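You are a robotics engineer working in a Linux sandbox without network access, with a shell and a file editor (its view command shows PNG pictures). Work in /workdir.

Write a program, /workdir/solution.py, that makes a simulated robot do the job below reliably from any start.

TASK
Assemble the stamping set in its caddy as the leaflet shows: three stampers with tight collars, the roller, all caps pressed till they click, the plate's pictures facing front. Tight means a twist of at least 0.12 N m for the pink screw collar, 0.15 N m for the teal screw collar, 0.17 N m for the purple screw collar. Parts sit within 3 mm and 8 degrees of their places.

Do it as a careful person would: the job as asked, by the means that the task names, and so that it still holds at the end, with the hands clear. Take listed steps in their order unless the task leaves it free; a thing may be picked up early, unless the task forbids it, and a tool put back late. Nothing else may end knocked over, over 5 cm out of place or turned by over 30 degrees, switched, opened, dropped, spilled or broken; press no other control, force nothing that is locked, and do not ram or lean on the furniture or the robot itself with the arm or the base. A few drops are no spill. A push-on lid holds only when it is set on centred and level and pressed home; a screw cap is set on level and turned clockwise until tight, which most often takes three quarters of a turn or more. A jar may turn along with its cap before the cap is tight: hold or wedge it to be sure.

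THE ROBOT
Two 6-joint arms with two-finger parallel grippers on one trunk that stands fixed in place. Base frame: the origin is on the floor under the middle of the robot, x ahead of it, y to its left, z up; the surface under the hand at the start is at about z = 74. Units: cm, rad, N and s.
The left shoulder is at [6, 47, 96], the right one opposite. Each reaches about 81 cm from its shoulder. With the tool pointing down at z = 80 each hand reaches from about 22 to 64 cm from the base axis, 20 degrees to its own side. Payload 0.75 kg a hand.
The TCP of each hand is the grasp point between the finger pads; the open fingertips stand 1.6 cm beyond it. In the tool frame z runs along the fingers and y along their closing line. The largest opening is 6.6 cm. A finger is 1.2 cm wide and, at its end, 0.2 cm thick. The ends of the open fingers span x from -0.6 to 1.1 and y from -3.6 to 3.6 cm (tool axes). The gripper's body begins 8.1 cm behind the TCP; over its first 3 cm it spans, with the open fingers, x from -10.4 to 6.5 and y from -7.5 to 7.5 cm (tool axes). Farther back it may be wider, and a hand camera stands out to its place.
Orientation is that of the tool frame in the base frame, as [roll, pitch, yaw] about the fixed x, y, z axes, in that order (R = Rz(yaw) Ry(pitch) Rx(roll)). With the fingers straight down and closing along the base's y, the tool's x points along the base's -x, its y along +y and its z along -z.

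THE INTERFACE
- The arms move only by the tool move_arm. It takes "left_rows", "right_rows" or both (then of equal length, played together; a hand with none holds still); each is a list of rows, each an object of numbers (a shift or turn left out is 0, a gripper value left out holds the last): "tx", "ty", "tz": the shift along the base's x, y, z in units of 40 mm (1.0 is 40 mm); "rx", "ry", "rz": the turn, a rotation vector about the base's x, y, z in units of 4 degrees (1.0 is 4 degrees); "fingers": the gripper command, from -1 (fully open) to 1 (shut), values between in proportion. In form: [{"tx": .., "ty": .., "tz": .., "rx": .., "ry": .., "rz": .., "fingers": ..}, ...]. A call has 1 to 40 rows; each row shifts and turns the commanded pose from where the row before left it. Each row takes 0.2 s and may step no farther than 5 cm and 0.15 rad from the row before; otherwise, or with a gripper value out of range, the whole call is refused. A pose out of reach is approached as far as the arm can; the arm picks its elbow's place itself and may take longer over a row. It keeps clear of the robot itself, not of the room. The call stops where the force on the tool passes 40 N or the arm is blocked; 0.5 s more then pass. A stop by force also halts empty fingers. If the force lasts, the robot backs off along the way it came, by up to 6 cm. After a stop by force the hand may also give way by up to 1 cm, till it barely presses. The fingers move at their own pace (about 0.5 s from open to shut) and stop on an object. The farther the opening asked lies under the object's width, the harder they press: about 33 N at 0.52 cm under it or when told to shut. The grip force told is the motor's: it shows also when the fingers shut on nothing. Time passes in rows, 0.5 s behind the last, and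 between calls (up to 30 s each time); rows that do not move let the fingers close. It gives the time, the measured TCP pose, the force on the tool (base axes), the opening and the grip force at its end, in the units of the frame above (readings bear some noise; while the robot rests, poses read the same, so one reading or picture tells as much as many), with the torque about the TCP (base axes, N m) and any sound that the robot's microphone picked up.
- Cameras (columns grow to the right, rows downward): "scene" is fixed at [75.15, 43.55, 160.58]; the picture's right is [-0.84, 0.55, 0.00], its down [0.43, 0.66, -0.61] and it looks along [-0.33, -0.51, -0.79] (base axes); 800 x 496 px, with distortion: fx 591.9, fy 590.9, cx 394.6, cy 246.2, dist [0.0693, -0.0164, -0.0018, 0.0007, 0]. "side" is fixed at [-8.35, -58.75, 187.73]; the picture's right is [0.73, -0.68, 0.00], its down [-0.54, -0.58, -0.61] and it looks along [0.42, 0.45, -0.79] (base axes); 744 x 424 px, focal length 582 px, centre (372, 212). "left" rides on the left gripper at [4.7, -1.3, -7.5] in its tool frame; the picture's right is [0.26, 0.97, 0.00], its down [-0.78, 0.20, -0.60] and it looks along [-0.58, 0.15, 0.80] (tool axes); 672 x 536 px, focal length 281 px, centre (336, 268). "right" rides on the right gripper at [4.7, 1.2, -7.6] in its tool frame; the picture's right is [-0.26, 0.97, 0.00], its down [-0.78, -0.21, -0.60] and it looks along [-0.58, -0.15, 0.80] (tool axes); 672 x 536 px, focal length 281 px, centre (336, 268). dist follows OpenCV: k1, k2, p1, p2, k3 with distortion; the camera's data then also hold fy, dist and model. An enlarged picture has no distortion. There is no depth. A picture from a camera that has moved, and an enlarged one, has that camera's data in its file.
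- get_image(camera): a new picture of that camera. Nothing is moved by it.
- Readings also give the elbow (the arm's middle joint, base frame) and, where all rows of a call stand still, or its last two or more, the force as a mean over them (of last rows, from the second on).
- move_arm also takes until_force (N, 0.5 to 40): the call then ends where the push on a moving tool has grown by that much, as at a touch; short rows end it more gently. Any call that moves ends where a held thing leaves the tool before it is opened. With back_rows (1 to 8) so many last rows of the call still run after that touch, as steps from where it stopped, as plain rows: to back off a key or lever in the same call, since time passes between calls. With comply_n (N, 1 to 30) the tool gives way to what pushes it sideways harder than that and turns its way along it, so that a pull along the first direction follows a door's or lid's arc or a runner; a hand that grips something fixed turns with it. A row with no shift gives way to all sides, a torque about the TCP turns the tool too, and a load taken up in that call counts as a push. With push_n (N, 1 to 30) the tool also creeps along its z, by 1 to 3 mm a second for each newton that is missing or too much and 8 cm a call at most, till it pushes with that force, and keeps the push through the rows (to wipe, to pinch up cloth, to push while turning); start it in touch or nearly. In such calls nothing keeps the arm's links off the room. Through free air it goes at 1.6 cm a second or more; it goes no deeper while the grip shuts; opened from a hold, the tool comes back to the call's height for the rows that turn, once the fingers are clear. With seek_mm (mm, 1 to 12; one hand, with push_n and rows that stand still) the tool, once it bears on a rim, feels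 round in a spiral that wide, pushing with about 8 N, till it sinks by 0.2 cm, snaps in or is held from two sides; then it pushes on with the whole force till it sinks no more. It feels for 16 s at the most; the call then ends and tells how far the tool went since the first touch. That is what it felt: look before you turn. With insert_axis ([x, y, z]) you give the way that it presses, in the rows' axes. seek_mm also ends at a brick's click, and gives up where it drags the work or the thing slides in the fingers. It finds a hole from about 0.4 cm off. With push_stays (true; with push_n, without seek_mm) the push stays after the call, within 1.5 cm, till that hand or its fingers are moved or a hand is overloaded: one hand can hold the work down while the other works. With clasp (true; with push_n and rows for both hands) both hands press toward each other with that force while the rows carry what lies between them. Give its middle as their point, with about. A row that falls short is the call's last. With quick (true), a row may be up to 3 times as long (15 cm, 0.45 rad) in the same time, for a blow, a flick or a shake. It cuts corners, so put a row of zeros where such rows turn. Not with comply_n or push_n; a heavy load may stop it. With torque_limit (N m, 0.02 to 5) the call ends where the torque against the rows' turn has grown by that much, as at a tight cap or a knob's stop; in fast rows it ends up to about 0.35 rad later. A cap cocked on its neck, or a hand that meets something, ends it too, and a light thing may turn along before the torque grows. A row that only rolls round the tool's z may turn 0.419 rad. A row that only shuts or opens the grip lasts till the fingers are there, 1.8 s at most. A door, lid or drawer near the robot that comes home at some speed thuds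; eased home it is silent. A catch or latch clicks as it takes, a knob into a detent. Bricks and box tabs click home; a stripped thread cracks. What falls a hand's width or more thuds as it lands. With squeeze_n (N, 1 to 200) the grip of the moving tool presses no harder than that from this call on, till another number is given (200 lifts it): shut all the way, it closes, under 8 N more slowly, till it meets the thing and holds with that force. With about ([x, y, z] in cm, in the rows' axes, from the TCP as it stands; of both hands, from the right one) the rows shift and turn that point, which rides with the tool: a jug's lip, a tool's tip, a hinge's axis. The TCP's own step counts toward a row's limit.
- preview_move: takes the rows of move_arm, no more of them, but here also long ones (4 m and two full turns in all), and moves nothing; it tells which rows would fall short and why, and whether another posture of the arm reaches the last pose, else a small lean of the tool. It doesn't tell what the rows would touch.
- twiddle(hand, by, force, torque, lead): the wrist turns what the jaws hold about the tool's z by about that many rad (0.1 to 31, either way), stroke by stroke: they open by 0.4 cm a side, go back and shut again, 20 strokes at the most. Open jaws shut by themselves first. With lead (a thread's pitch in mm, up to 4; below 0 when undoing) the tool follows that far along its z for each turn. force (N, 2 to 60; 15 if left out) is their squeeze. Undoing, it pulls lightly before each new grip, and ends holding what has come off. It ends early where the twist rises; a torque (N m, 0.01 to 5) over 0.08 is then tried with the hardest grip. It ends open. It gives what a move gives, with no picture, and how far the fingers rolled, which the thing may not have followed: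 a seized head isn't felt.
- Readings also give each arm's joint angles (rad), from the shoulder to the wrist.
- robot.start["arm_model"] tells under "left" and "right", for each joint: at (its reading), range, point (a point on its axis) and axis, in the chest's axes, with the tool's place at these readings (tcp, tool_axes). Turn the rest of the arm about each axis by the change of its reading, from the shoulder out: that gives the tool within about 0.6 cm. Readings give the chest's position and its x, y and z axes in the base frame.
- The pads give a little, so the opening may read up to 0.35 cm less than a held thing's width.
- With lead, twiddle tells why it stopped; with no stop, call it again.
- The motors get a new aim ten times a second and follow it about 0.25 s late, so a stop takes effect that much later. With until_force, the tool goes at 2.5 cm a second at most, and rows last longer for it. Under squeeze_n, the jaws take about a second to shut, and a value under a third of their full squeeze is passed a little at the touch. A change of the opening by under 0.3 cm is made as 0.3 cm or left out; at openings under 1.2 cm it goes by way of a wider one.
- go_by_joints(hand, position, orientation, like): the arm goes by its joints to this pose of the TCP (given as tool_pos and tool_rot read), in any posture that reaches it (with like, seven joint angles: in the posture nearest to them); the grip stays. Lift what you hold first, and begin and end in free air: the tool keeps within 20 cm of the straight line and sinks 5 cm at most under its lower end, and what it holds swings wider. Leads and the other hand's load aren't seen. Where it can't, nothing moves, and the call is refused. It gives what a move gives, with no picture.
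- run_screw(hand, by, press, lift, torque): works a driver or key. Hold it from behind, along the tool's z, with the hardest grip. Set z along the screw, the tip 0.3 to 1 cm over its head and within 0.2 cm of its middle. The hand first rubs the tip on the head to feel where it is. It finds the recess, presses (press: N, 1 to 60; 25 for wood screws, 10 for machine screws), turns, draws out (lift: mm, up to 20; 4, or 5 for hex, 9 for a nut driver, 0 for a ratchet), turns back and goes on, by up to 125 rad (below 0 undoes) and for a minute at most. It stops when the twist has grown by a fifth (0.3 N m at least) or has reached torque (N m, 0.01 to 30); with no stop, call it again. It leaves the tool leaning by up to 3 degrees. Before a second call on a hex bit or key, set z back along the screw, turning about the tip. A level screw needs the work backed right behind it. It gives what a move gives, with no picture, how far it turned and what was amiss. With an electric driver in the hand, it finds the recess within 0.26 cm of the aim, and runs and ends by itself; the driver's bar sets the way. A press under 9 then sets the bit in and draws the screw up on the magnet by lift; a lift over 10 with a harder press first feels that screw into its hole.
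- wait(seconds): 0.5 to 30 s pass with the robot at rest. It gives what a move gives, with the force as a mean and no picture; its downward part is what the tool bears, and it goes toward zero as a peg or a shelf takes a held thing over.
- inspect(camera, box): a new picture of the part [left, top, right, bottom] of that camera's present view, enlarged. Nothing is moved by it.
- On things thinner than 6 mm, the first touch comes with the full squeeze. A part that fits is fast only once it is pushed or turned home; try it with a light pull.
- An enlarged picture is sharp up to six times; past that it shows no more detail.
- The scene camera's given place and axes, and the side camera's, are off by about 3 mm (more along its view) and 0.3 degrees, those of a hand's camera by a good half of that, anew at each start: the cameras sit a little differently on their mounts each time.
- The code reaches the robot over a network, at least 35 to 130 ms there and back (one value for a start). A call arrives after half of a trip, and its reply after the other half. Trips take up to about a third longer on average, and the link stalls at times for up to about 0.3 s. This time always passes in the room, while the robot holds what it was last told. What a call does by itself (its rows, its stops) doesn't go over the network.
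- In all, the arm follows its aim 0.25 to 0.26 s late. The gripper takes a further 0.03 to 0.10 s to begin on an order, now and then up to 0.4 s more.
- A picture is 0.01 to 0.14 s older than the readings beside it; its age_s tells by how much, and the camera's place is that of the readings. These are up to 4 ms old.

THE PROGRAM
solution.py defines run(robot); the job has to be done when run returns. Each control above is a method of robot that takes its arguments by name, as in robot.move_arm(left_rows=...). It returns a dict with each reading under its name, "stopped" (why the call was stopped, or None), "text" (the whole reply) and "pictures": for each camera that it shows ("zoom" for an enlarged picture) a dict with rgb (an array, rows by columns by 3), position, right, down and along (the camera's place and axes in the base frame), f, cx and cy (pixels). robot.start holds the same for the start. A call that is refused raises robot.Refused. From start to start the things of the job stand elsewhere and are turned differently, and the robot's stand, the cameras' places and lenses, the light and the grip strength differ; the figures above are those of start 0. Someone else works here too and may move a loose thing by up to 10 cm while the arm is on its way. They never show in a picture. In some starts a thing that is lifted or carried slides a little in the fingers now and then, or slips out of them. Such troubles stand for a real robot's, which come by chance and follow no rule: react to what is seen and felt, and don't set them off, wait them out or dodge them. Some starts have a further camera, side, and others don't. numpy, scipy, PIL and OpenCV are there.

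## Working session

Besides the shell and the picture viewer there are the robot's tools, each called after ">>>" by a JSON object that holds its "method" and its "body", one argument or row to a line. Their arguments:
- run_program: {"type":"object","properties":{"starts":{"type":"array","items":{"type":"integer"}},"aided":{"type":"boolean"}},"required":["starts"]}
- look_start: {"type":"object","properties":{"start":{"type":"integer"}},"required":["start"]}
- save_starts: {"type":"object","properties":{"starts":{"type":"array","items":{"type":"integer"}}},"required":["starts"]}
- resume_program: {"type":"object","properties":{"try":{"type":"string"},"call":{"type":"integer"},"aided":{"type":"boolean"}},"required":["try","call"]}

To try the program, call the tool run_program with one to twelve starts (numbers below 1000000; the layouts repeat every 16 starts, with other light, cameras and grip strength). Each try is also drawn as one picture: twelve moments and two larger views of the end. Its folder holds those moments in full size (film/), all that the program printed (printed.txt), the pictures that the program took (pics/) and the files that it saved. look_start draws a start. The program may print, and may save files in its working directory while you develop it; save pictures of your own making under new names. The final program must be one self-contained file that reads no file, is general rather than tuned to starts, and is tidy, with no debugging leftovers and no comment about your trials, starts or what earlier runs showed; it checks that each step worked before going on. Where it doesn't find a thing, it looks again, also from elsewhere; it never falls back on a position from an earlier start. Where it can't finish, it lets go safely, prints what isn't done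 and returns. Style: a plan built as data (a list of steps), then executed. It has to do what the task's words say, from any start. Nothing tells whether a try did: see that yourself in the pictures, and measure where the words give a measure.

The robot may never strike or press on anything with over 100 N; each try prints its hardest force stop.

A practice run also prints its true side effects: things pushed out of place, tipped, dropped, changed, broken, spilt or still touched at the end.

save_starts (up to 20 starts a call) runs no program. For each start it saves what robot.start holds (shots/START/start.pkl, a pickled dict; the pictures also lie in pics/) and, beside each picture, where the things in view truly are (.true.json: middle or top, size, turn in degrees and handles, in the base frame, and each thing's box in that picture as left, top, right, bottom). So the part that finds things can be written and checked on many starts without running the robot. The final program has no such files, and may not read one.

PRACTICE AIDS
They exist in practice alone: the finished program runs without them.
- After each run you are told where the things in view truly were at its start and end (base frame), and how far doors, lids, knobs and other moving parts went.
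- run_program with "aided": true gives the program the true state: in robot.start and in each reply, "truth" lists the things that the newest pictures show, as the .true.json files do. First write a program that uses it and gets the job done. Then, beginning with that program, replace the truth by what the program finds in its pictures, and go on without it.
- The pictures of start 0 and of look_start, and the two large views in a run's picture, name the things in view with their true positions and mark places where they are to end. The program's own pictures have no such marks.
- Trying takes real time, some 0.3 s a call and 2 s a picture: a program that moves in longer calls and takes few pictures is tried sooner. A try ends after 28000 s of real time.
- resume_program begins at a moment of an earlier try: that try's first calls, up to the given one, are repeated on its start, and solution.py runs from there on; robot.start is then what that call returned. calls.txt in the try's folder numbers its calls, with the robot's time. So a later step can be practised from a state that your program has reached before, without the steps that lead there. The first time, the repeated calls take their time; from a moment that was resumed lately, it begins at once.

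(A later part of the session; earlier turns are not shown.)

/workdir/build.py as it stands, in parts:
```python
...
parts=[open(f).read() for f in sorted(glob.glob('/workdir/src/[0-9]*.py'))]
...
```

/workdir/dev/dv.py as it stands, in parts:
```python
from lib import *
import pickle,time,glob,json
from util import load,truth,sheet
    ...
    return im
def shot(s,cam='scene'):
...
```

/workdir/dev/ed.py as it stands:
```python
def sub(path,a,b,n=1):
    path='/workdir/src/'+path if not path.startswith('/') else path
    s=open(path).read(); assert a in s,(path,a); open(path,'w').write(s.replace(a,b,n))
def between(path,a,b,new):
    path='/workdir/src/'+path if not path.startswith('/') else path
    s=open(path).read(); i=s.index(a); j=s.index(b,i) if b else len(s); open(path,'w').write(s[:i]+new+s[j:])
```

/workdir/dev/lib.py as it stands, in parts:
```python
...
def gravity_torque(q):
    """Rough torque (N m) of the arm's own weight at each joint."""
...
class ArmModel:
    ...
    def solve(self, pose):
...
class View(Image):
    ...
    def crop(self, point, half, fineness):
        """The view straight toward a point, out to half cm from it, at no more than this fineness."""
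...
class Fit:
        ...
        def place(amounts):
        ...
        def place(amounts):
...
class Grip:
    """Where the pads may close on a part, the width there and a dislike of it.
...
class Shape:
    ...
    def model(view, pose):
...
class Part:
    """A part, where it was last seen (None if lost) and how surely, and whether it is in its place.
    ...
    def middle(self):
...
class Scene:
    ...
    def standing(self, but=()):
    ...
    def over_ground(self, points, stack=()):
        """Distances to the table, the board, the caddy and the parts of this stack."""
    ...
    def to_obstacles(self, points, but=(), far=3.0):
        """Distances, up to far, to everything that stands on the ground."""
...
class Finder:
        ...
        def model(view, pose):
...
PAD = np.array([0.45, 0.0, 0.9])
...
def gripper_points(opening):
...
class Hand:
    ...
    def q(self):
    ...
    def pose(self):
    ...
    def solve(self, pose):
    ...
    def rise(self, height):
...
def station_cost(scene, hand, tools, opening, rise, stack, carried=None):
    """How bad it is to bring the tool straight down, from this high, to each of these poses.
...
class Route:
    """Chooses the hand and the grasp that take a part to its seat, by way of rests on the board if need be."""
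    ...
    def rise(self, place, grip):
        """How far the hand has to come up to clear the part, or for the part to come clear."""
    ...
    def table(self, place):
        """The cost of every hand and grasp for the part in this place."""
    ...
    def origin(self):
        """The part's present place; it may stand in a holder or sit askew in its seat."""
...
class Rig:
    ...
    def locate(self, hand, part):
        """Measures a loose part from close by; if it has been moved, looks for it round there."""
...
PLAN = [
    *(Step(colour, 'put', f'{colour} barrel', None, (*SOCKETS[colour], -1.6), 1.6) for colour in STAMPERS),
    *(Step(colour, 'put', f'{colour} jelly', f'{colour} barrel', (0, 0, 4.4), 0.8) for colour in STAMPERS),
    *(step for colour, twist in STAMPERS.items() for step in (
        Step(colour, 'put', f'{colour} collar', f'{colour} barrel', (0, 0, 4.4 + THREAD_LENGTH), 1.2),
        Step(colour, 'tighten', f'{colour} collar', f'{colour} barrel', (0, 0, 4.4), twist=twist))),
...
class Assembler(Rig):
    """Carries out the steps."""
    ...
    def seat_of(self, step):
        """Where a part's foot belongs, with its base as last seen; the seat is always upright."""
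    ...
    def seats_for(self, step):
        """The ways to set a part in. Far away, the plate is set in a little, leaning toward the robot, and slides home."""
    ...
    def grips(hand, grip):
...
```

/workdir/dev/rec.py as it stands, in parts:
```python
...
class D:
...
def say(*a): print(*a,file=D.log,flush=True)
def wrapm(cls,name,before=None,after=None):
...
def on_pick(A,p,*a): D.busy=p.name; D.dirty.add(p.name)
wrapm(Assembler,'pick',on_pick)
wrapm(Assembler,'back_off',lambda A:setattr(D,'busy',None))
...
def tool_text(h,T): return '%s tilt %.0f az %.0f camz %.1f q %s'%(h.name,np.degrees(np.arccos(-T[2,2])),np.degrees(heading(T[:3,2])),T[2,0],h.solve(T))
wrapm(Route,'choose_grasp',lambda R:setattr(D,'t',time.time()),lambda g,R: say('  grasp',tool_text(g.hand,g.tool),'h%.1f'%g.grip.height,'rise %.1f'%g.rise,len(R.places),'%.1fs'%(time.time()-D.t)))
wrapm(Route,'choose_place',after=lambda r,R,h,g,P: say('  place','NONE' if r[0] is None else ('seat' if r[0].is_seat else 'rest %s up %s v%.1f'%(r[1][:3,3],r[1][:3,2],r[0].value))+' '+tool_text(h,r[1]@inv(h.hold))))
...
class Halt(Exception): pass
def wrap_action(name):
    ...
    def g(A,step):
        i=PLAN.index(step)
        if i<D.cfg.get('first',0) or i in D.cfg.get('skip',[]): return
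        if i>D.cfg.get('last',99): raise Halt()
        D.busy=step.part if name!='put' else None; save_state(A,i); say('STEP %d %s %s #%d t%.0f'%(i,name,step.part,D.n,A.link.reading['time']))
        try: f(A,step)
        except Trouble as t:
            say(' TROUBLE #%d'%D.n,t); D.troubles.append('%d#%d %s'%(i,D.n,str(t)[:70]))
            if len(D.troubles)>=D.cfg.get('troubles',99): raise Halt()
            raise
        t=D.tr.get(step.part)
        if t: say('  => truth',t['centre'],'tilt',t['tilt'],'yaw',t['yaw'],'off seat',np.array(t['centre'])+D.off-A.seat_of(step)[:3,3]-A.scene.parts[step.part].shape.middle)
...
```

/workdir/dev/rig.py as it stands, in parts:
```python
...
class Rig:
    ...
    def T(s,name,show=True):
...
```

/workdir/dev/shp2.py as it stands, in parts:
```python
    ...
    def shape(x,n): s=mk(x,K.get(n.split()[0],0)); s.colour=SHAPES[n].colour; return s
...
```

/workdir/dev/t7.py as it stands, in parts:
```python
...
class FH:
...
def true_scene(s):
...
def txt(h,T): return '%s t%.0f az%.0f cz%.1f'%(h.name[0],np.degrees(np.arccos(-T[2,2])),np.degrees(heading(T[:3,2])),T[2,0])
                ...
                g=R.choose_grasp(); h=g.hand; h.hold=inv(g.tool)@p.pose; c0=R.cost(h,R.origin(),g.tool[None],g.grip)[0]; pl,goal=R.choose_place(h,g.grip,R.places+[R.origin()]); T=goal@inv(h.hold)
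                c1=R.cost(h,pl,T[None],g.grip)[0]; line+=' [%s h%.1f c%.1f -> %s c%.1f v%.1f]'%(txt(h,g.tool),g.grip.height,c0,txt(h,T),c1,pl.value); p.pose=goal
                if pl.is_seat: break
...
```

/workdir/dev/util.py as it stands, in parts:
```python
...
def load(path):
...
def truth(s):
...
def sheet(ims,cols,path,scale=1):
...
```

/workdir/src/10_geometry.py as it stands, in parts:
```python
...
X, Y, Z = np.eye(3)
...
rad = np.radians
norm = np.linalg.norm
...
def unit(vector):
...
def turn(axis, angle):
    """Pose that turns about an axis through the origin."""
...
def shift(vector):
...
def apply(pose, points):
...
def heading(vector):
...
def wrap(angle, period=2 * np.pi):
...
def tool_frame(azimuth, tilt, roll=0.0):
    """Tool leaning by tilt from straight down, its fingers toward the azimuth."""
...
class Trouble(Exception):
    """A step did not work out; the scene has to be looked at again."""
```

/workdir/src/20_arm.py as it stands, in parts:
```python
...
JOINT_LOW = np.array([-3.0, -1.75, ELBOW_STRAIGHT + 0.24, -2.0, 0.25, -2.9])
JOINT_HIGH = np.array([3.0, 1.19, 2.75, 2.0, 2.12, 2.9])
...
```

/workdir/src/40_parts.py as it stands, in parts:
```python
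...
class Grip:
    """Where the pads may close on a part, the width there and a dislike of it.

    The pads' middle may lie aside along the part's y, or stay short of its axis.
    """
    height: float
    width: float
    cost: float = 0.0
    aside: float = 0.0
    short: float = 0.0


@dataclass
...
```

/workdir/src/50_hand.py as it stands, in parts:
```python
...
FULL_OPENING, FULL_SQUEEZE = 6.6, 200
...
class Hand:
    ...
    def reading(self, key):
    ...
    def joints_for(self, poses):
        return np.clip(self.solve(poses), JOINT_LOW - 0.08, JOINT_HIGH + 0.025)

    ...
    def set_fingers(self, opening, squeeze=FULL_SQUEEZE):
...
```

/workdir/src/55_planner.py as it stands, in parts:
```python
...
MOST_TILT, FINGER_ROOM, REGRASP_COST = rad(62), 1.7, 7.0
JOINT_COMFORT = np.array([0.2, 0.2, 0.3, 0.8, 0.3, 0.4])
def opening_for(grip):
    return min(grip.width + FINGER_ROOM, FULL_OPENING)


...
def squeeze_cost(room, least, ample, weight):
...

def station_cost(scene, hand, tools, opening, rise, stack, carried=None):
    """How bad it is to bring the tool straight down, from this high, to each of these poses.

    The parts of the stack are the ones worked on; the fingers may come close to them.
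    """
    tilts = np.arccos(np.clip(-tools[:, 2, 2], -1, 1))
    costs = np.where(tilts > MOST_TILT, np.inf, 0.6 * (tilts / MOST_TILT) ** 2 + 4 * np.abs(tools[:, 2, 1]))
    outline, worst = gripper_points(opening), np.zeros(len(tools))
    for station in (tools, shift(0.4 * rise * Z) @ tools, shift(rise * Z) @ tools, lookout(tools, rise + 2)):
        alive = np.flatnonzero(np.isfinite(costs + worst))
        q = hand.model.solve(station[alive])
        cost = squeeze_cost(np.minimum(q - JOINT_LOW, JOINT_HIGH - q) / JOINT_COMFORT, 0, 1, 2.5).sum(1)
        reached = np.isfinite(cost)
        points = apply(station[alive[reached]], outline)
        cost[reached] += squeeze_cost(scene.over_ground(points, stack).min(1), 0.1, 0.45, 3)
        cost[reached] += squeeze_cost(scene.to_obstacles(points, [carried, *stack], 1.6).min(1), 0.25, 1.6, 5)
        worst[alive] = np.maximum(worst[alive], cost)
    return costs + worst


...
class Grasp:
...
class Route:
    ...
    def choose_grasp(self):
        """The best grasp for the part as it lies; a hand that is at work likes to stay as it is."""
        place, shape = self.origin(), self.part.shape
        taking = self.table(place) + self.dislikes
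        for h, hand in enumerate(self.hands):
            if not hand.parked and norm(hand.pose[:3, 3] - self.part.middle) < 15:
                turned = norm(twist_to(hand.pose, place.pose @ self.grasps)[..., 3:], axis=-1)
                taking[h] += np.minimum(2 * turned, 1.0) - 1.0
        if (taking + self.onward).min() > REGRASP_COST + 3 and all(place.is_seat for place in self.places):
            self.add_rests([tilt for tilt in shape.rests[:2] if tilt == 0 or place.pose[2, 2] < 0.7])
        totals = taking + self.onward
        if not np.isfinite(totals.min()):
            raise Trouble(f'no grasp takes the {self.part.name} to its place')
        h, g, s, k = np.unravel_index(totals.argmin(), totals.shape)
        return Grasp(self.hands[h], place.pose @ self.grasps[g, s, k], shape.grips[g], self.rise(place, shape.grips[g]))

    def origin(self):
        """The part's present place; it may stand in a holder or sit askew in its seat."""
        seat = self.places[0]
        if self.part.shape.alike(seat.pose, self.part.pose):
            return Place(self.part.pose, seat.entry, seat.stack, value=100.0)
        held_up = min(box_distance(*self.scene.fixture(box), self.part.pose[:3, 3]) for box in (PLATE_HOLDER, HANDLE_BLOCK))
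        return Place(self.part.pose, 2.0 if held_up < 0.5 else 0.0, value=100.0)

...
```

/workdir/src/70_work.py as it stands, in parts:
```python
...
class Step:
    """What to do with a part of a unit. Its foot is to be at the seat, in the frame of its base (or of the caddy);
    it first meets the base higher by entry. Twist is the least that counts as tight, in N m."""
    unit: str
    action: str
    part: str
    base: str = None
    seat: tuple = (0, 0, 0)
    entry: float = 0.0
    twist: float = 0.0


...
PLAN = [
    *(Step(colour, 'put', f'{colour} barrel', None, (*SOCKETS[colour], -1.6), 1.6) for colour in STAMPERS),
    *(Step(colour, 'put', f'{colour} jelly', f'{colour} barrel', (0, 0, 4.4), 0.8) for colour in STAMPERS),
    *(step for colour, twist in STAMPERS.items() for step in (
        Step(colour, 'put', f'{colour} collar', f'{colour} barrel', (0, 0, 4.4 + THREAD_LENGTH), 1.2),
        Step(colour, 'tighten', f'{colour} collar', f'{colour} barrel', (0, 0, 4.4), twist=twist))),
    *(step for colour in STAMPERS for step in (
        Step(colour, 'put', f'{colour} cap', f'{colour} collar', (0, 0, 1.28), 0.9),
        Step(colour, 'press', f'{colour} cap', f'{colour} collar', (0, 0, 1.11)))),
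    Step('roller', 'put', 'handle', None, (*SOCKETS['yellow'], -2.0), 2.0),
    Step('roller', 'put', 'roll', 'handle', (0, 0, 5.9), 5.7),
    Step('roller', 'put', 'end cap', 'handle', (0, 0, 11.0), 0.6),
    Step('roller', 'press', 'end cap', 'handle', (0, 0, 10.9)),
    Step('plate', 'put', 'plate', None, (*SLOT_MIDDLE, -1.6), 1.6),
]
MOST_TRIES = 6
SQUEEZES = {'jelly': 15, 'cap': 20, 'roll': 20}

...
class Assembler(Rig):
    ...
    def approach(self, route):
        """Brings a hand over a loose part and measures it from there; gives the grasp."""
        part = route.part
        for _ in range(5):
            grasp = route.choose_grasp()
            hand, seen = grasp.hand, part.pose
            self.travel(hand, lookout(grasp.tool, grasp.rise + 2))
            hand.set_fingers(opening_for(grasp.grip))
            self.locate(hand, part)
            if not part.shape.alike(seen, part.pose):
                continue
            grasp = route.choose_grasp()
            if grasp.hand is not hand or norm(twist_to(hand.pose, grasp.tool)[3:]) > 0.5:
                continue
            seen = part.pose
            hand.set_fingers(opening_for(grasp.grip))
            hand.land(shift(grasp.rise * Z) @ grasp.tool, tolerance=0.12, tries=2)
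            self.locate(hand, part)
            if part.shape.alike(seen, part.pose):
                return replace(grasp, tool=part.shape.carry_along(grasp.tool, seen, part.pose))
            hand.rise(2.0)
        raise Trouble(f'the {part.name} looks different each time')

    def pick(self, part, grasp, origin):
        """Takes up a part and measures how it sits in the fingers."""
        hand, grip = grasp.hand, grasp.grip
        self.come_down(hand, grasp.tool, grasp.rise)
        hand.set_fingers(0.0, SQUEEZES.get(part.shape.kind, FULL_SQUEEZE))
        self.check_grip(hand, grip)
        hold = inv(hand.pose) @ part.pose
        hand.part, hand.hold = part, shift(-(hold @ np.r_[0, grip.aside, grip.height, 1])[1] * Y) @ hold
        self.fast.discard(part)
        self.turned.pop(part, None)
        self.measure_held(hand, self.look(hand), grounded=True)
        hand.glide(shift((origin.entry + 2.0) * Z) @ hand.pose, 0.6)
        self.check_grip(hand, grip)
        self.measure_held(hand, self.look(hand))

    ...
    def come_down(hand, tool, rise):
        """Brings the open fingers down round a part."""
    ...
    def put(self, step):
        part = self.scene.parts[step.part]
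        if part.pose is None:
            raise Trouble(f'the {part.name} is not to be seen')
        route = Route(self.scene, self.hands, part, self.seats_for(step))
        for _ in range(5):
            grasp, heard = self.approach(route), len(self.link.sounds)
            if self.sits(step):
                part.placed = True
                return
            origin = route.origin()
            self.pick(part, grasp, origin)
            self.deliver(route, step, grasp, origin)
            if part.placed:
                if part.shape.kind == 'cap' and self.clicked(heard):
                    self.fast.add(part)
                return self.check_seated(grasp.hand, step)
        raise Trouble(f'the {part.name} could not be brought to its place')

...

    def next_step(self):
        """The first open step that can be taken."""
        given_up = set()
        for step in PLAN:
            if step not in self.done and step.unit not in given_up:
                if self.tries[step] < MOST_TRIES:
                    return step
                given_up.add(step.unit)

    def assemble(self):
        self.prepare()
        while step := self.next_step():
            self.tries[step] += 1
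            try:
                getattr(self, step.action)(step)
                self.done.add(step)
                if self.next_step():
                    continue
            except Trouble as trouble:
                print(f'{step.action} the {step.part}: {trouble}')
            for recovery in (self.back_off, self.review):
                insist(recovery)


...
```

View /workdir/runs/022_start1/film.png

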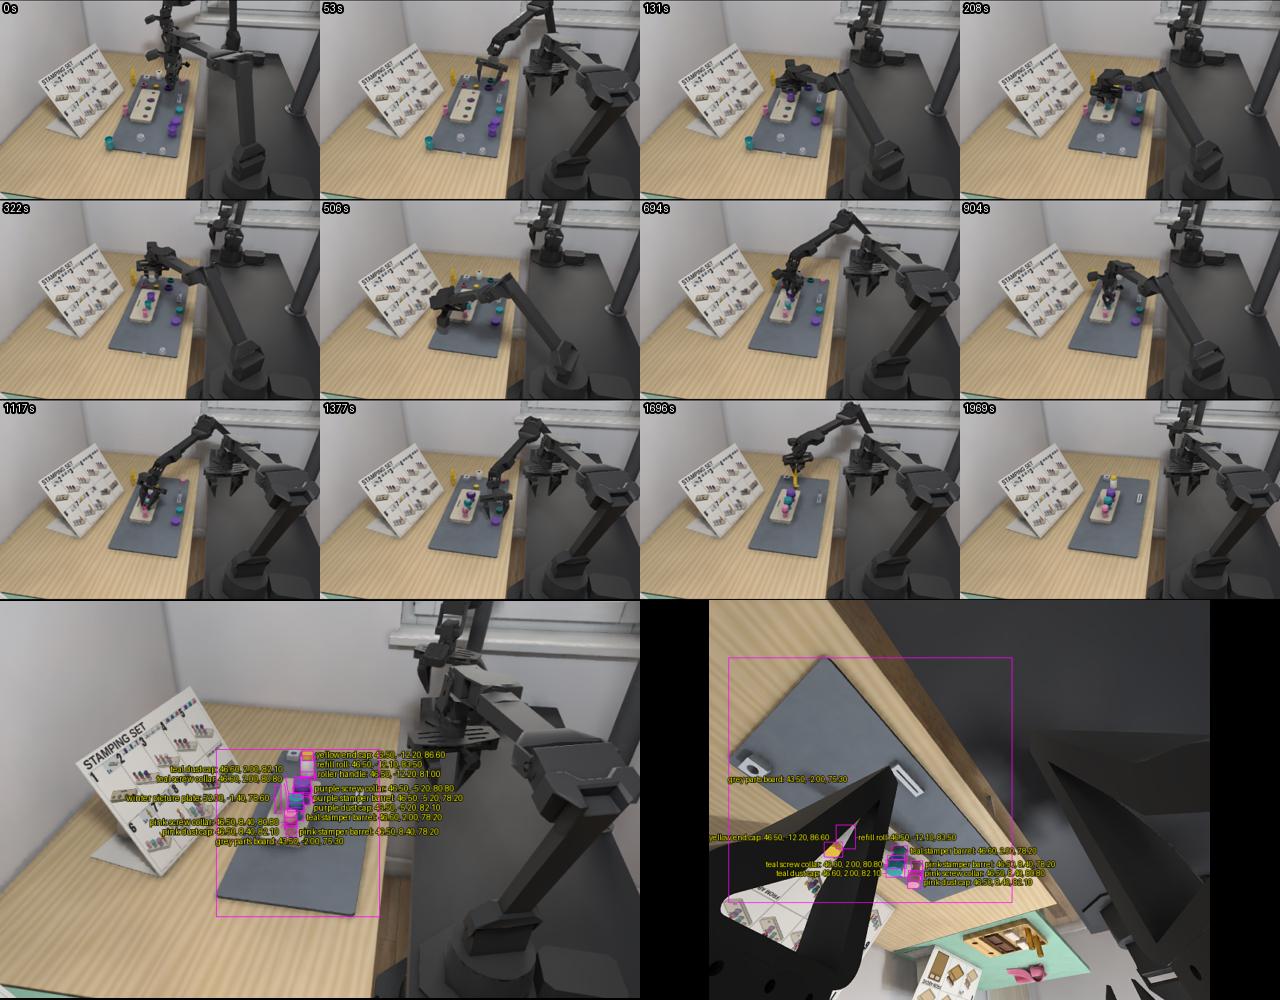

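```bash
cd /workdir/dev; cat > u4.py <<'E'
from t7 import *
H=[FH('left'),FH('right')]; ims=[]
for s in (2,12):
    sc=true_scene(s); A=Assembler.__new__(Assembler); A.scene=sc; p=sc.parts['teal barrel']; print(s,p.middle,p.pose[:3,2],{k:v for k,v in truth(s)['teal stamper barrel'].items() if k!='box'})
    print([(q.name,q.middle.round(1)) for q in sc.standing([p]) if norm(q.middle-p.middle)<10], sc.leaflet[:3,3], np.degrees(heading(sc.leaflet[:3,0])))
    R=Route(sc,H,p,A.seats_for(PLAN[1])); t=R.table(R.origin())+R.dislikes; print(np.isfinite(t).sum((2,3)),np.isfinite(R.onward).sum((2,3)))
    sc.leaflet=None; t=R.table(R.origin())+R.dislikes; print(np.isfinite(t).sum((2,3)))
    for cam in('scene',):
        v=shot(s,cam); cr=v.crop(p.middle,25,9); ims.append(cv2.resize(cr.rgb,(500,500)))
sheet(ims,2,'../tmp/a.png')
E
python u4.py
```

```text
2 [61.8  -2.7  75.65] [ 0.97 -0.26  0.03] {'name': 'teal stamper barrel', 'centre': [61.8, -2.7, 75.6], 'size': [3.5, 3.3, 5.2], 'yaw': 75.0, 'tilt': 88, 'foot_top_z': [73.8, 77.4]}
[('pink barrel', array([60.4,  4.2, 76.6]))] [ 65.26 -12.22  74.  ] -0.27921470865984493
[[0 0]
 [0 0]] [[306   0]
 [390   0]]
[[0 0]
 [0 0]]
12 [66.3   3.5  75.63] [0.98 0.17 0.05] {'name': 'teal stamper barrel', 'centre': [66.3, 3.5, 75.6], 'size': [3.5, 3.3, 5.2], 'yaw': 100.0, 'tilt': 87, 'foot_top_z': [73.2, 78.1]}
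[] [69.28  0.83 74.  ] -1.0113399836922672
[[0 0]
 [0 0]] [[306   0]
 [210   0]]
[[0 0]
 [0 0]]
```

View /workdir/tmp/a.png

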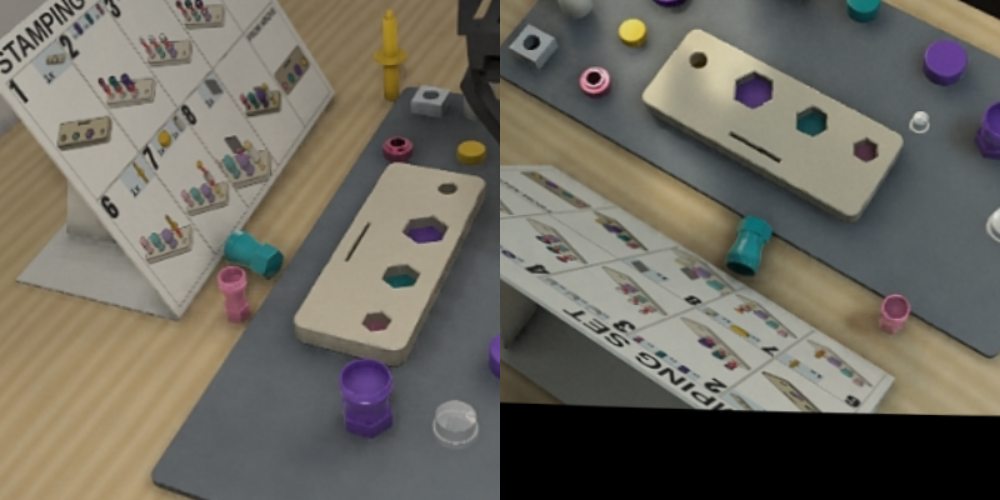

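```bash
cd /workdir/dev; cat > u5.py <<'E'
from t7 import *
H=[FH('left'),FH('right')]
for s in (2,12):
  for gone in([],['pink barrel']):
    sc=true_scene(s); A=Assembler.__new__(Assembler); A.scene=sc; p=sc.parts['teal barrel']
    for n in gone: sc.parts[n].pose=A.seat_of(PLAN[2])
    p.shape.grips[2:]=[Grip(2.3,2.8,2.)]
    R=Route(sc,H,p,A.seats_for(PLAN[1])); there=Part('',p.shape,p.pose)
    for sk in(-45,-35,-25,-15,0,15,25,35,45):
      for g,grip in enumerate(p.shape.grips):
        c=apply(p.pose,grip.height*Z[None])[0]; T=shift(c)@turn(Z,rad(sk))@shift(-c)@p.pose@R.grasps[g][np.isfinite(R.dislikes[g])]
        for h in H:
            k=station_cost(sc,h,T,6.6,R.rise(R.origin(),grip),(there,),p)
            if np.isfinite(k).any(): print(s,gone,sk,grip.height,txt(h,T[k.argmin()]),'%.1f'%k.min(),'y_z %.2f'%T[k.argmin()][2,1],np.isfinite(k).sum())
E
python u5.py; python t7.py 7 8 9 13 14 15
```

```text
2 [] 35 0.9 r t40 az20 cz-0.6 2.3 y_z 0.00 1
2 ['pink barrel'] 35 0.9 r t40 az20 cz-0.6 2.3 y_z 0.00 1
7 [ 48.5 -12. ] [65.21 -6.74]
    purple barrel: [l t53 az35 cz-0.8 h4.4 c0.4 -> l t53 az-45 cz-0.8 c4.8 v0.0]
    plate: [r t8 az90 cz-0.1 h4.9 c0.0 -> r t8 az90 cz-0.1 c0.5 v0.0]
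    ['r t10 az98 cz-0.2 sw105', 'r t10 az134 cz-0.2 sw90', 'l t34 az-35 cz-0.6 sw75'] 25s
8 [48.5 -7. ] [63.88 -5.32]
    plate: [r t23 az90 cz-0.4 h5.0 c0.1 -> r t23 az90 cz-0.4 c0.1 v0.0]
    ['r t10 az102 cz-0.2 sw105', 'r t22 az122 cz-0.4 sw75', 'l t16 az-40 cz-0.3 sw75'] 25s
9 [48.5 -7. ] [67.02  2.12]
    plate: [r t23 az90 cz-0.4 h5.0 c0.1 -> r t23 az90 cz-0.4 c0.1 v0.0]
    ['r t10 az102 cz-0.2 sw105', 'r t22 az122 cz-0.4 sw75', 'l t16 az-40 cz-0.3 sw75'] 24s
13 [48.5 -7. ] [65.79 -6.42]
    plate: [r t23 az90 cz-0.4 h5.0 c0.1 -> r t23 az90 cz-0.4 c0.1 v0.0]
    ['r t10 az102 cz-0.2 sw105', 'r t22 az122 cz-0.4 sw75', 'l t16 az-40 cz-0.3 sw75'] 25s
14 [48.5 -7. ] [65.33  6.55]
    plate: [r t23 az90 cz-0.4 h5.0 c0.1 -> r t23 az90 cz-0.4 c0.1 v0.0]
    ['r t10 az102 cz-0.2 sw105', 'r t22 az122 cz-0.4 sw75', 'l t16 az-40 cz-0.3 sw75'] 26s
15 [48.5 -7. ] [ 66.95 -10.55]
    plate: [r t23 az90 cz-0.4 h5.0 c0.1 -> r t23 az90 cz-0.4 c0.1 v0.0]
    ['r t10 az102 cz-0.2 sw105', 'r t22 az122 cz-0.4 sw75', 'l t16 az-40 cz-0.3 sw75'] 25s
```

```bash
cd /workdir/dev; cat > u6.py <<'E'
from rl import *
n,hs,*_=pickle.load(open('../runs/021_start1/state22_1186.pkl','rb'))
q=np.array([-.6,1.2,.7,0,.5,0]); print(gravity_torque(q))
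for a,b in hs:
    c=b['calibration']; print(a['name'],(c[:6]*1e3).round(),(c[6:12]*1e3).round(1),c[18:],'true-read',((c[:6]+c[6:12]*gravity_torque(q))*1e3).round(), np.sqrt(np.diag(b['covariance']))[[1,2,7,8]]*1e3)
st=pickle.load(open('../shots/12/start.pkl','rb')); print(st['arm_model']['left']['range'])
for s in range(16):
    st=pickle.load(open(f'../shots/{s}/start.pkl','rb')); print(s,st['chest position'],st['arm_model']['left']['point'][1],end=' | ')
E
python u6.py; ls ../runs/020_start21
```

```text
[-0.   11.37  4.57 -0.    0.53  0.  ]
left [ 1.  5. -6.  5.  6. 35.] [ 0.  -0.3  0.9  0.1 -0.   0. ] [ 0.37 -1.    0.05] true-read [ 1.  2. -2.  5.  6. 35.] [5.26 4.81 0.33 1.08]
right [ -1.   2.   5.  10.  -9. -70.] [-0.  -0.5 -0.7 -1.  -0.9  0. ] [ 0.41 -1.08  0.12] true-read [ -1.  -3.   2.  10. -10. -70.] [5.35 4.14 0.3  0.82]
[[-3.05433, 3.05433], [-1.81514, 1.22173], [0.0, 0.0], [0.03491, 3.10669], [-3.05433, 3.05433], [-1.8326, 2.19911], [-3.05433, 3.05433]]
0 [-0.0, -0.0, 96.01] [6.0, 47.0, 0.0] | 1 [-0.0, 0.0, 96.01] [6.0, 47.0, 0.0] | 2 [-0.01, 0.0, 95.99] [6.0, 47.0, 0.0] | 3 [-0.0, -0.01, 96.0] [6.0, 47.0, 0.0] | 4 [0.0, -0.0, 96.02] [6.0, 47.0, 0.0] | 5 [0.0, -0.0, 96.0] [6.0, 47.0, 0.0] | 6 [0.0, 0.01, 95.98] [6.0, 47.0, 0.0] | 7 [0.01, 0.0, 95.99] [6.0, 47.0, 0.0] | 8 [-0.01, -0.0, 96.01] [6.0, 47.0, 0.0] | 9 [-0.02, 0.0, 96.01] [6.0, 47.0, 0.0] | 10 [-0.0, 0.03, 95.99] [6.0, 47.0, 0.0] | 11 [0.0, 0.03, 96.0] [6.0, 47.0, 0.0] | 12 [0.01, 0.01, 96.0] [6.0, 47.0, 0.0] | 13 [0.01, -0.0, 95.99] [6.0, 47.0, 0.0] | 14 [-0.01, 0.0, 96.0] [6.0, 47.0, 0.0] | 15 [0.02, 0.01, 95.99] [6.0, 47.0, 0.0] | calls.txt
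film
film.png
fr.pkl
log.txt
pics
pics.pkl
printed.txt
solution.py
state_survey.pkl
```

```bash
cd /workdir/dev; cat > u5.py <<'E'
from t7 import *
H=[FH('left'),FH('right')]
for s in (2,12):
    sc=true_scene(s); p=sc.parts['teal barrel']; sc.parts['pink barrel'].pose=None if s==2 else sc.parts['pink barrel'].pose
    az=heading(p.pose[:3,2]); print(s)
    for h in H:
      for sk in range(-60,61,10):
        best=None
        for up_ in (0.3,):
          for ss in(0.9+0.03*abs(sk)*.6,):
            c=apply(p.pose,ss*Z[None])[0]+up_*Z
            tl=rad(np.arange(30,62,1.)); T=shift(c)@tool_frame(az+rad(sk),tl)@shift(-PAD); q=h.model.solve(T)
            pts=apply(T,gripper_points(6.6)); dense=apply(T,np.array([(6.5,y,-7.9) for y in np.linspace(-2.4,2.4,9)]))
            cl=np.minimum(sc.over_ground(pts).min(1),sc.over_ground(dense).min(1)); ob=sc.to_obstacles(pts,[p]).min(1)
            ok=(q[:,2]>.3)&(q[:,1]<1.2217)
            if ok.any():
                m=np.where(ok,np.minimum((1.2217-q[:,1])*20,cl),-9); k=m.argmax()
                print('  ',h.name,'skew',sk,'s %.1f'%ss,'tilt %.0f'%np.degrees(tl[k]),'q',q[k],'clear %.2f ob %.2f'%(cl[k],ob[k]))
E
python u5.py
```

```text
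2
   left skew -40 s 1.6 tilt 60 q [-0.66  1.21  0.86 -1.39  0.26  1.54] clear -0.38 ob 1.68
   left skew -30 s 1.4 tilt 49 q [-0.72  1.22  0.72 -0.14  0.35  0.17] clear -0.08 ob 2.21
   left skew -20 s 1.3 tilt 49 q [-0.77  1.22  0.72  0.33  0.37 -0.42] clear -0.09 ob 2.69
   left skew -10 s 1.1 tilt 58 q [-0.83  1.21  0.83  1.23  0.35 -1.42] clear -0.63 ob 3.00
   right skew 20 s 1.3 tilt 50 q [ 0.84  1.22  0.73 -0.93  0.71  1.33] clear -0.27 ob 3.00
   right skew 30 s 1.4 tilt 43 q [ 0.78  1.18  0.75 -0.62  0.63  0.92] clear 0.89 ob 3.00
   right skew 40 s 1.6 tilt 38 q [ 0.73  1.18  0.7  -0.31  0.64  0.49] clear 0.77 ob 2.69
   right skew 50 s 1.8 tilt 45 q [ 0.7   1.1   0.93 -0.19  0.33  0.24] clear 0.65 ob 2.19
   right skew 60 s 2.0 tilt 46 q [ 0.65  1.1   0.94  0.31  0.32 -0.39] clear 0.41 ob 1.72
12
   left skew -60 s 2.0 tilt 60 q [-0.56  1.22  0.84 -1.36  0.28  1.52] clear -0.40 ob 1.14
   left skew -50 s 1.8 tilt 50 q [-0.62  1.22  0.73 -0.2   0.33  0.24] clear -0.29 ob 1.68
   left skew -40 s 1.6 tilt 50 q [-0.66  1.22  0.73  0.33  0.34 -0.4 ] clear -0.30 ob 2.20
   left skew -30 s 1.4 tilt 58 q [-0.72  1.21  0.82  1.21  0.34 -1.39] clear -0.60 ob 2.86
```

```bash
cd /workdir/dev; python - <<'E'
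from ed import *
P='55_planner.py'
sub(P,"""    return min(grip.width + FINGER_ROOM, FULL_OPENING)
""","""    return min(grip.width + FINGER_ROOM + 8 * abs(grip.skew), FULL_OPENING)
""")
sub('40_parts.py',"""    The pads' middle may lie aside along the part's y, or stay short of its axis.
""","""    The pads' middle may lie aside along the part's y, or stay short of its axis; they may come askew.
""")
sub('40_parts.py',"    short: float = 0.0\n","    short: float = 0.0\n    skew: float = 0.0\n")
sub(P,"stack, carried=None):","stack, carried=None, strained=False):")
sub(P,"""the fingers may come close to them.
""","""the fingers may come close to them.
    Strained, the arm goes right up to its joints' limits and the camera's housing may graze the caddy.
""")
sub(P,"""    outline, worst = gripper_points(opening), np.zeros(len(tools))
""","""    outline, worst = gripper_points(opening), np.zeros(len(tools))
    give = 0.7 * strained * (outline[:, 0] > 6)
""")
sub(P,"np.minimum(q - JOINT_LOW, JOINT_HIGH - q) / JOINT_COMFORT","(np.minimum(q - JOINT_LOW, JOINT_HIGH - q) + 0.032 * strained) / JOINT_COMFORT")
sub(P,"squeeze_cost(scene.over_ground(points, stack).min(1), 0.1, 0.45, 3)","squeeze_cost((scene.over_ground(points, stack) + give).min(1), 0.1, 0.45 + 0.7 * strained, 3)")
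sub(P,"""            raise Trouble(f'no grasp takes the {self.part.name} to its place')
""","""            return self.strained_grasp(place)
""")
sub(P,"""    def origin(self):""","""    def strained_grasp(self, place):
        \"\"\"A grasp at the very limit of reach. It may come askew to a lying part, which the closing fingers then turn.\"\"\"
        shape, axis = self.part.shape, place.pose[:3, 2]
        azimuths, tilts = (a.ravel() for a in np.meshgrid(rad(np.arange(0, 360, 5)), rad(np.arange(-60, 61, 1.5))))
        skews = wrap(azimuths - heading(axis), np.pi) * (abs(axis[2]) < 0.7)
        there, options = Part(self.part.name, shape, place.pose), []
        for hand, grip in itertools.product(self.hands, shape.grips if shape.kind != 'plate' else []):
            heights = grip.height + (shape.height / 2 - grip.height) * np.abs(skews) / rad(100)
            tools = shift(apply(place.pose, heights[:, None] * Z) + 0.3 * Z) @ tool_frame(azimuths, tilts) @ shift(-PAD - 0.2 * Z)
            costs = station_cost(self.scene, hand, tools, FULL_OPENING, self.rise(place, grip), (there, *place.stack), self.part, True)
            costs += np.where(np.abs(skews) < rad(50), 3 * np.abs(skews), np.inf)
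            best = costs.argmin()
            options.append((costs[best], Grasp(hand, tools[best], replace(grip, skew=skews[best]), self.rise(place, grip))))
        cost, grasp = min(options, key=lambda option: option[0], default=(np.inf, None))
        if not np.isfinite(cost):
            raise Trouble(f'no grasp takes the {self.part.name} to its place')
        return grasp

    def origin(self):""")
sub('50_hand.py',"JOINT_HIGH + 0.025)","JOINT_HIGH + 0.03)")
sub('20_arm.py',"JOINT_HIGH + 0.025)","JOINT_HIGH + 0.03)")
W='70_work.py'
sub(W,"""            origin = route.origin()
            self.pick(""","""            if abs(grasp.grip.skew) > rad(12):
                self.square_up(part, grasp)
                continue
            origin = route.origin()
            self.pick(""")
sub(W,"""    def pick(self""","""    def square_up(self, part, grasp):
        \"\"\"Turns a lying part into line with the fingers by closing them on it.\"\"\"
        hand, pivot = grasp.hand, apply(part.pose, grasp.grip.height * Z[None])[0]
        self.come_down(hand, grasp.tool, grasp.rise)
        hand.set_fingers(0.0)
        hand.set_fingers(FULL_OPENING)
        hand.rise(grasp.rise)
        part.pose = shift(pivot) @ turn(Z, grasp.grip.skew) @ shift(-pivot) @ part.pose
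        self.locate(hand, part)

    def pick(self""")
sub(W,"""        for _ in range(5):
            grasp, heard""","""        for _ in range(7):
            grasp, heard""")
sub(W,"""What to do with a part of a unit. Its foot is to be at the seat, in the frame of its base (or of the caddy);
    it first meets the base higher by entry. Twist is the least that counts as tight, in N m.\"\"\"
""","""What to do with a part of a unit; within a stage, the units may go in any order.

    The part's foot is to be at the seat, in the frame of its base (or of the caddy); it first meets
    the base higher by entry. Twist is the least that counts as tight, in N m.
    \"\"\"
    stage: int
""")
s=open('/workdir/src/'+W).read()
for a,n in (("Step(colour, 'put', f'{colour} barrel'",1),("Step(colour, 'put', f'{colour} jelly'",2),("Step(colour, 'put', f'{colour} collar'",3),("Step(colour, 'tighten'",3),("Step(colour, 'put', f'{colour} cap'",4),("Step(colour, 'press'",4),("Step('roller', 'put', 'handle'",5),("Step('roller', 'put', 'roll'",6),("Step('roller', 'put', 'end cap'",6),("Step('roller', 'press'",6),("Step('plate'",7)):
    assert a in s; s=s.replace(a,a.replace('Step(','Step(%d, '%n))
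open('/workdir/src/'+W,'w').write(s)
between(W,'    def next_step','    def assemble','''    def next_step(self):
        """The open step to take now: one that has failed waits for the others, and parts far away are fetched first."""
        def urgency(step):
            part = self.scene.parts[step.part]
            far = part.pose is not None and min(norm(part.middle - hand.model.shoulder) for hand in self.hands) > FAR_AWAY
            return step.stage, self.tries[step], step.action == 'put', not far

        firsts = {}
        for step in PLAN:
            if step not in self.done:
                firsts.setdefault(step.unit, step)
        return min((step for step in firsts.values() if self.tries[step] < MOST_TRIES), key=urgency, default=None)

''')
sub(W,"MOST_TRIES = 6\n","MOST_TRIES, FAR_AWAY = 6, 70.0\n")
R='/workdir/dev/rec.py'
sub(R,"'h%.1f'%g.grip.height,","'h%.1f'%g.grip.height,'skew %.0f'%np.degrees(g.grip.skew) if g.grip.skew else '',")
sub(R,"wrapm(Assembler,'pick',on_pick)","wrapm(Assembler,'pick',on_pick); wrapm(Assembler,'square_up',on_pick)\ndef on_down(r,h,T,rise):\n    e=(apply(h.pose,PAD[None])-apply(T,PAD[None]))[0]\n    if norm(e)>.25 or D.cfg.get('verbose'): say('  #%d down'%D.n,e,h.q,'F',h.reading('contact_force'))\nwrapm(Assembler,'come_down',after=on_down)")
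sub(R,"        if i>D.cfg.get('last',99): raise Halt()","        if step.stage>D.cfg.get('last',99): raise Halt()")
sub('/workdir/dev/t7.py',"line+=' [%s h%.1f c%.1f","line+=' sk%.0f'%np.degrees(g.grip.skew)*bool(g.grip.skew)+' [%s h%.1f c%.1f")
E
python ../build.py rec "troubles=4,verbose=1,last=1"; python t7.py 2 12
```

```text
2 [48.5 -7. ] [ 65.26 -12.22]
    teal barrel: sk30 [r t48 az15 cz-0.7 h0.9 c2.9 -> r t49 az-60 cz-0.8 c3.5 v11.6] [r t35 az90 cz0.6 h4.4 c0.2 -> r t52 az0 cz-0.8 c2.3 v0.0]
    plate: [r t23 az90 cz-0.4 h5.0 c0.1 -> r t23 az90 cz-0.4 c0.1 v0.0]
    ['r t10 az102 cz-0.2 sw105', 'r t22 az122 cz-0.4 sw75', 'l t16 az-40 cz-0.3 sw75'] 34s
12 [53.5 -2. ] [69.28  0.83]
    teal barrel: sk-35 [l t50 az-25 cz-0.8 h0.9 cinf -> l t50 az55 cz-0.8 c1.0 v10.1] [l t50 az-90 cz0.8 h4.4 c0.5 -> l t37 az0 cz-0.6 c0.5 v0.0]
    pink collar: [r t45 az-15 cz-0.7 h1.1 c1.3 -> r t45 az75 cz-0.7 c5.5 v0.0]
    plate: [l t45 az-90 cz-0.7 h5.0 c0.3 -> l t45 az-85 cz-0.7 c5.1 v2.0]
    ['r t22 az95 cz-0.4 sw105', 'l t22 az0 cz-0.4 sw90', 'l t22 az-40 cz-0.4 sw75'] 30s
```

>>> {"method": "run_program", "body": {
  "starts": [2,12],
  "aided": true
}}

```text
start 2: the program ran to its end; ended at 366 s after 254 calls; force stops 0; side effects: none; picture: runs/023_start2/film.png
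truly, at the start (base frame, cm): pink stamper barrel middle [60.4, 4.2, 76.6], turned 133.0 degrees; small jelly head middle [31.3, 9.1, 76.0], turned -54.0 degrees; teal stamper barrel middle [61.8, -2.7, 75.6], turned 75.0 degrees; medium jelly head middle [34.3, 23.0, 76.0], turned -4.0 degrees; purple stamper barrel middle [44.0, 12.5, 77.4], turned 120.0 degrees; large jelly head middle [36.9, 11.3, 76.0], turned -120.0 degrees; roller handle middle [59.7, -36.6, 79.8], turned 111.0 degrees; refill roll middle [48.4, -35.0, 77.2], turned -157.0 degrees; winter picture plate middle [32.4, -16.5, 77.8], turned -90.0 degrees; pink screw collar middle [54.5, -24.4, 75.6], turned 23.0 degrees; pink dust cap middle [32.3, -34.5, 75.8], turned -90.0 degrees; teal screw collar middle [39.5, -34.5, 75.6], turned -90.0 degrees; teal dust cap middle [33.8, -6.5, 75.8], turned -76.0 degrees; purple screw collar middle [39.5, -26.2, 75.6], turned -90.0 degrees; purple dust cap middle [34.4, 2.3, 75.8], turned 52.0 degrees; yellow end cap middle [46.7, -26.2, 75.4], turned -90.0 degrees
truly, at the end (base frame, cm): pink stamper barrel middle [46.6, 3.3, 78.2], turned 151.0 degrees; small jelly head middle [31.3, 9.1, 76.0], turned -54.0 degrees; teal stamper barrel middle [46.6, -3.1, 78.2], turned 90.0 degrees; medium jelly head middle [34.3, 23.0, 76.0], turned -4.0 degrees; purple stamper barrel middle [46.6, -10.3, 78.2], turned 150.0 degrees; large jelly head middle [36.9, 11.3, 76.0], turned -120.0 degrees; roller handle middle [59.7, -36.6, 79.8], turned 111.0 degrees; refill roll middle [48.4, -35.0, 77.2], turned -157.0 degrees; winter picture plate middle [32.4, -16.5, 77.8], turned -90.0 degrees; pink screw collar middle [54.5, -24.4, 75.6], turned 22.0 degrees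; pink dust cap middle [32.3, -34.5, 75.8], turned -90.0 degrees; teal screw collar middle [39.5, -34.5, 75.6], turned -90.0 degrees; teal dust cap middle [33.8, -6.5, 75.8], turned -76.0 degrees; purple screw collar middle [39.5, -26.2, 75.6], turned -90.0 degrees; purple dust cap middle [34.4, 2.3, 75.8], turned 52.0 degrees; yellow end cap middle [46.7, -26.2, 75.4], turned -90.0 degrees
not parked left
done 3 of 23 calls 254 real 201 []

start 12: the program ran to its end; ended at 344 s after 258 calls; force stops 0; side effects: none; picture: runs/023_start12/film.png
truly, at the start (base frame, cm): pink stamper barrel middle [65.3, 19.3, 76.6], turned 155.0 degrees; small jelly head middle [45.5, 11.3, 76.0], turned -48.0 degrees; teal stamper barrel middle [66.3, 3.5, 75.6], turned 100.0 degrees; medium jelly head middle [34.7, 23.2, 76.0], turned 101.0 degrees; purple stamper barrel middle [43.0, 18.9, 77.4], turned -127.0 degrees; large jelly head middle [51.1, 24.1, 76.0], turned 99.0 degrees; roller handle middle [66.8, -33.5, 79.8], turned -13.0 degrees; refill roll middle [51.7, -29.2, 77.2], turned -90.0 degrees; winter picture plate middle [37.4, -11.5, 77.8], turned -90.0 degrees; pink screw collar middle [59.0, -21.0, 75.6], turned -90.0 degrees; pink dust cap middle [37.3, -29.5, 75.8], turned -90.0 degrees; teal screw collar middle [44.5, -29.5, 75.6], turned -90.0 degrees; teal dust cap middle [35.6, -1.2, 75.8], turned -42.0 degrees; purple screw collar middle [44.5, -21.2, 75.6], turned -90.0 degrees; purple dust cap middle [37.7, 10.0, 75.8], turned -90.0 degrees; yellow end cap middle [51.7, -21.2, 75.4], turned -90.0 degrees
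truly, at the end (base frame, cm): pink stamper barrel middle [51.6, 8.3, 78.2], turned 150.0 degrees; small jelly head middle [45.5, 11.3, 76.0], turned -48.0 degrees; teal stamper barrel middle [67.5, 2.8, 75.6], turned 69.0 degrees; medium jelly head middle [34.7, 23.2, 76.0], turned 101.0 degrees; purple stamper barrel middle [51.6, -5.3, 78.2], turned -90.0 degrees; large jelly head middle [51.1, 24.1, 76.0], turned 99.0 degrees; roller handle middle [66.8, -33.5, 79.8], turned -13.0 degrees; refill roll middle [51.7, -29.2, 77.2], turned -90.0 degrees; winter picture plate middle [37.4, -11.5, 77.8], turned -90.0 degrees; pink screw collar middle [59.0, -21.0, 75.6], turned -90.0 degrees; pink dust cap middle [37.3, -29.5, 75.8], turned -90.0 degrees; teal screw collar middle [44.5, -29.5, 75.6], turned -90.0 degrees; teal dust cap middle [35.6, -1.2, 75.8], turned -42.0 degrees; purple screw collar middle [44.5, -21.2, 75.6], turned -90.0 degrees; purple dust cap middle [37.7, 10.0, 75.8], turned -90.0 degrees; yellow end cap middle [51.7, -21.2, 75.4], turned -90.0 degrees
put the teal barrel: no grasp takes the teal barrel to its place
put the teal barrel: no grasp takes the teal barrel to its place
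put the teal barrel: no grasp takes the teal barrel to its place
done 2 of 23 calls 258 real 223 ['1#83 no grasp takes the teal barrel to its place', '1#202 no grasp takes the teal barrel to its place', '1#239 no grasp takes the teal barrel to its place', '1#258 no grasp takes the teal barrel to its place']
```

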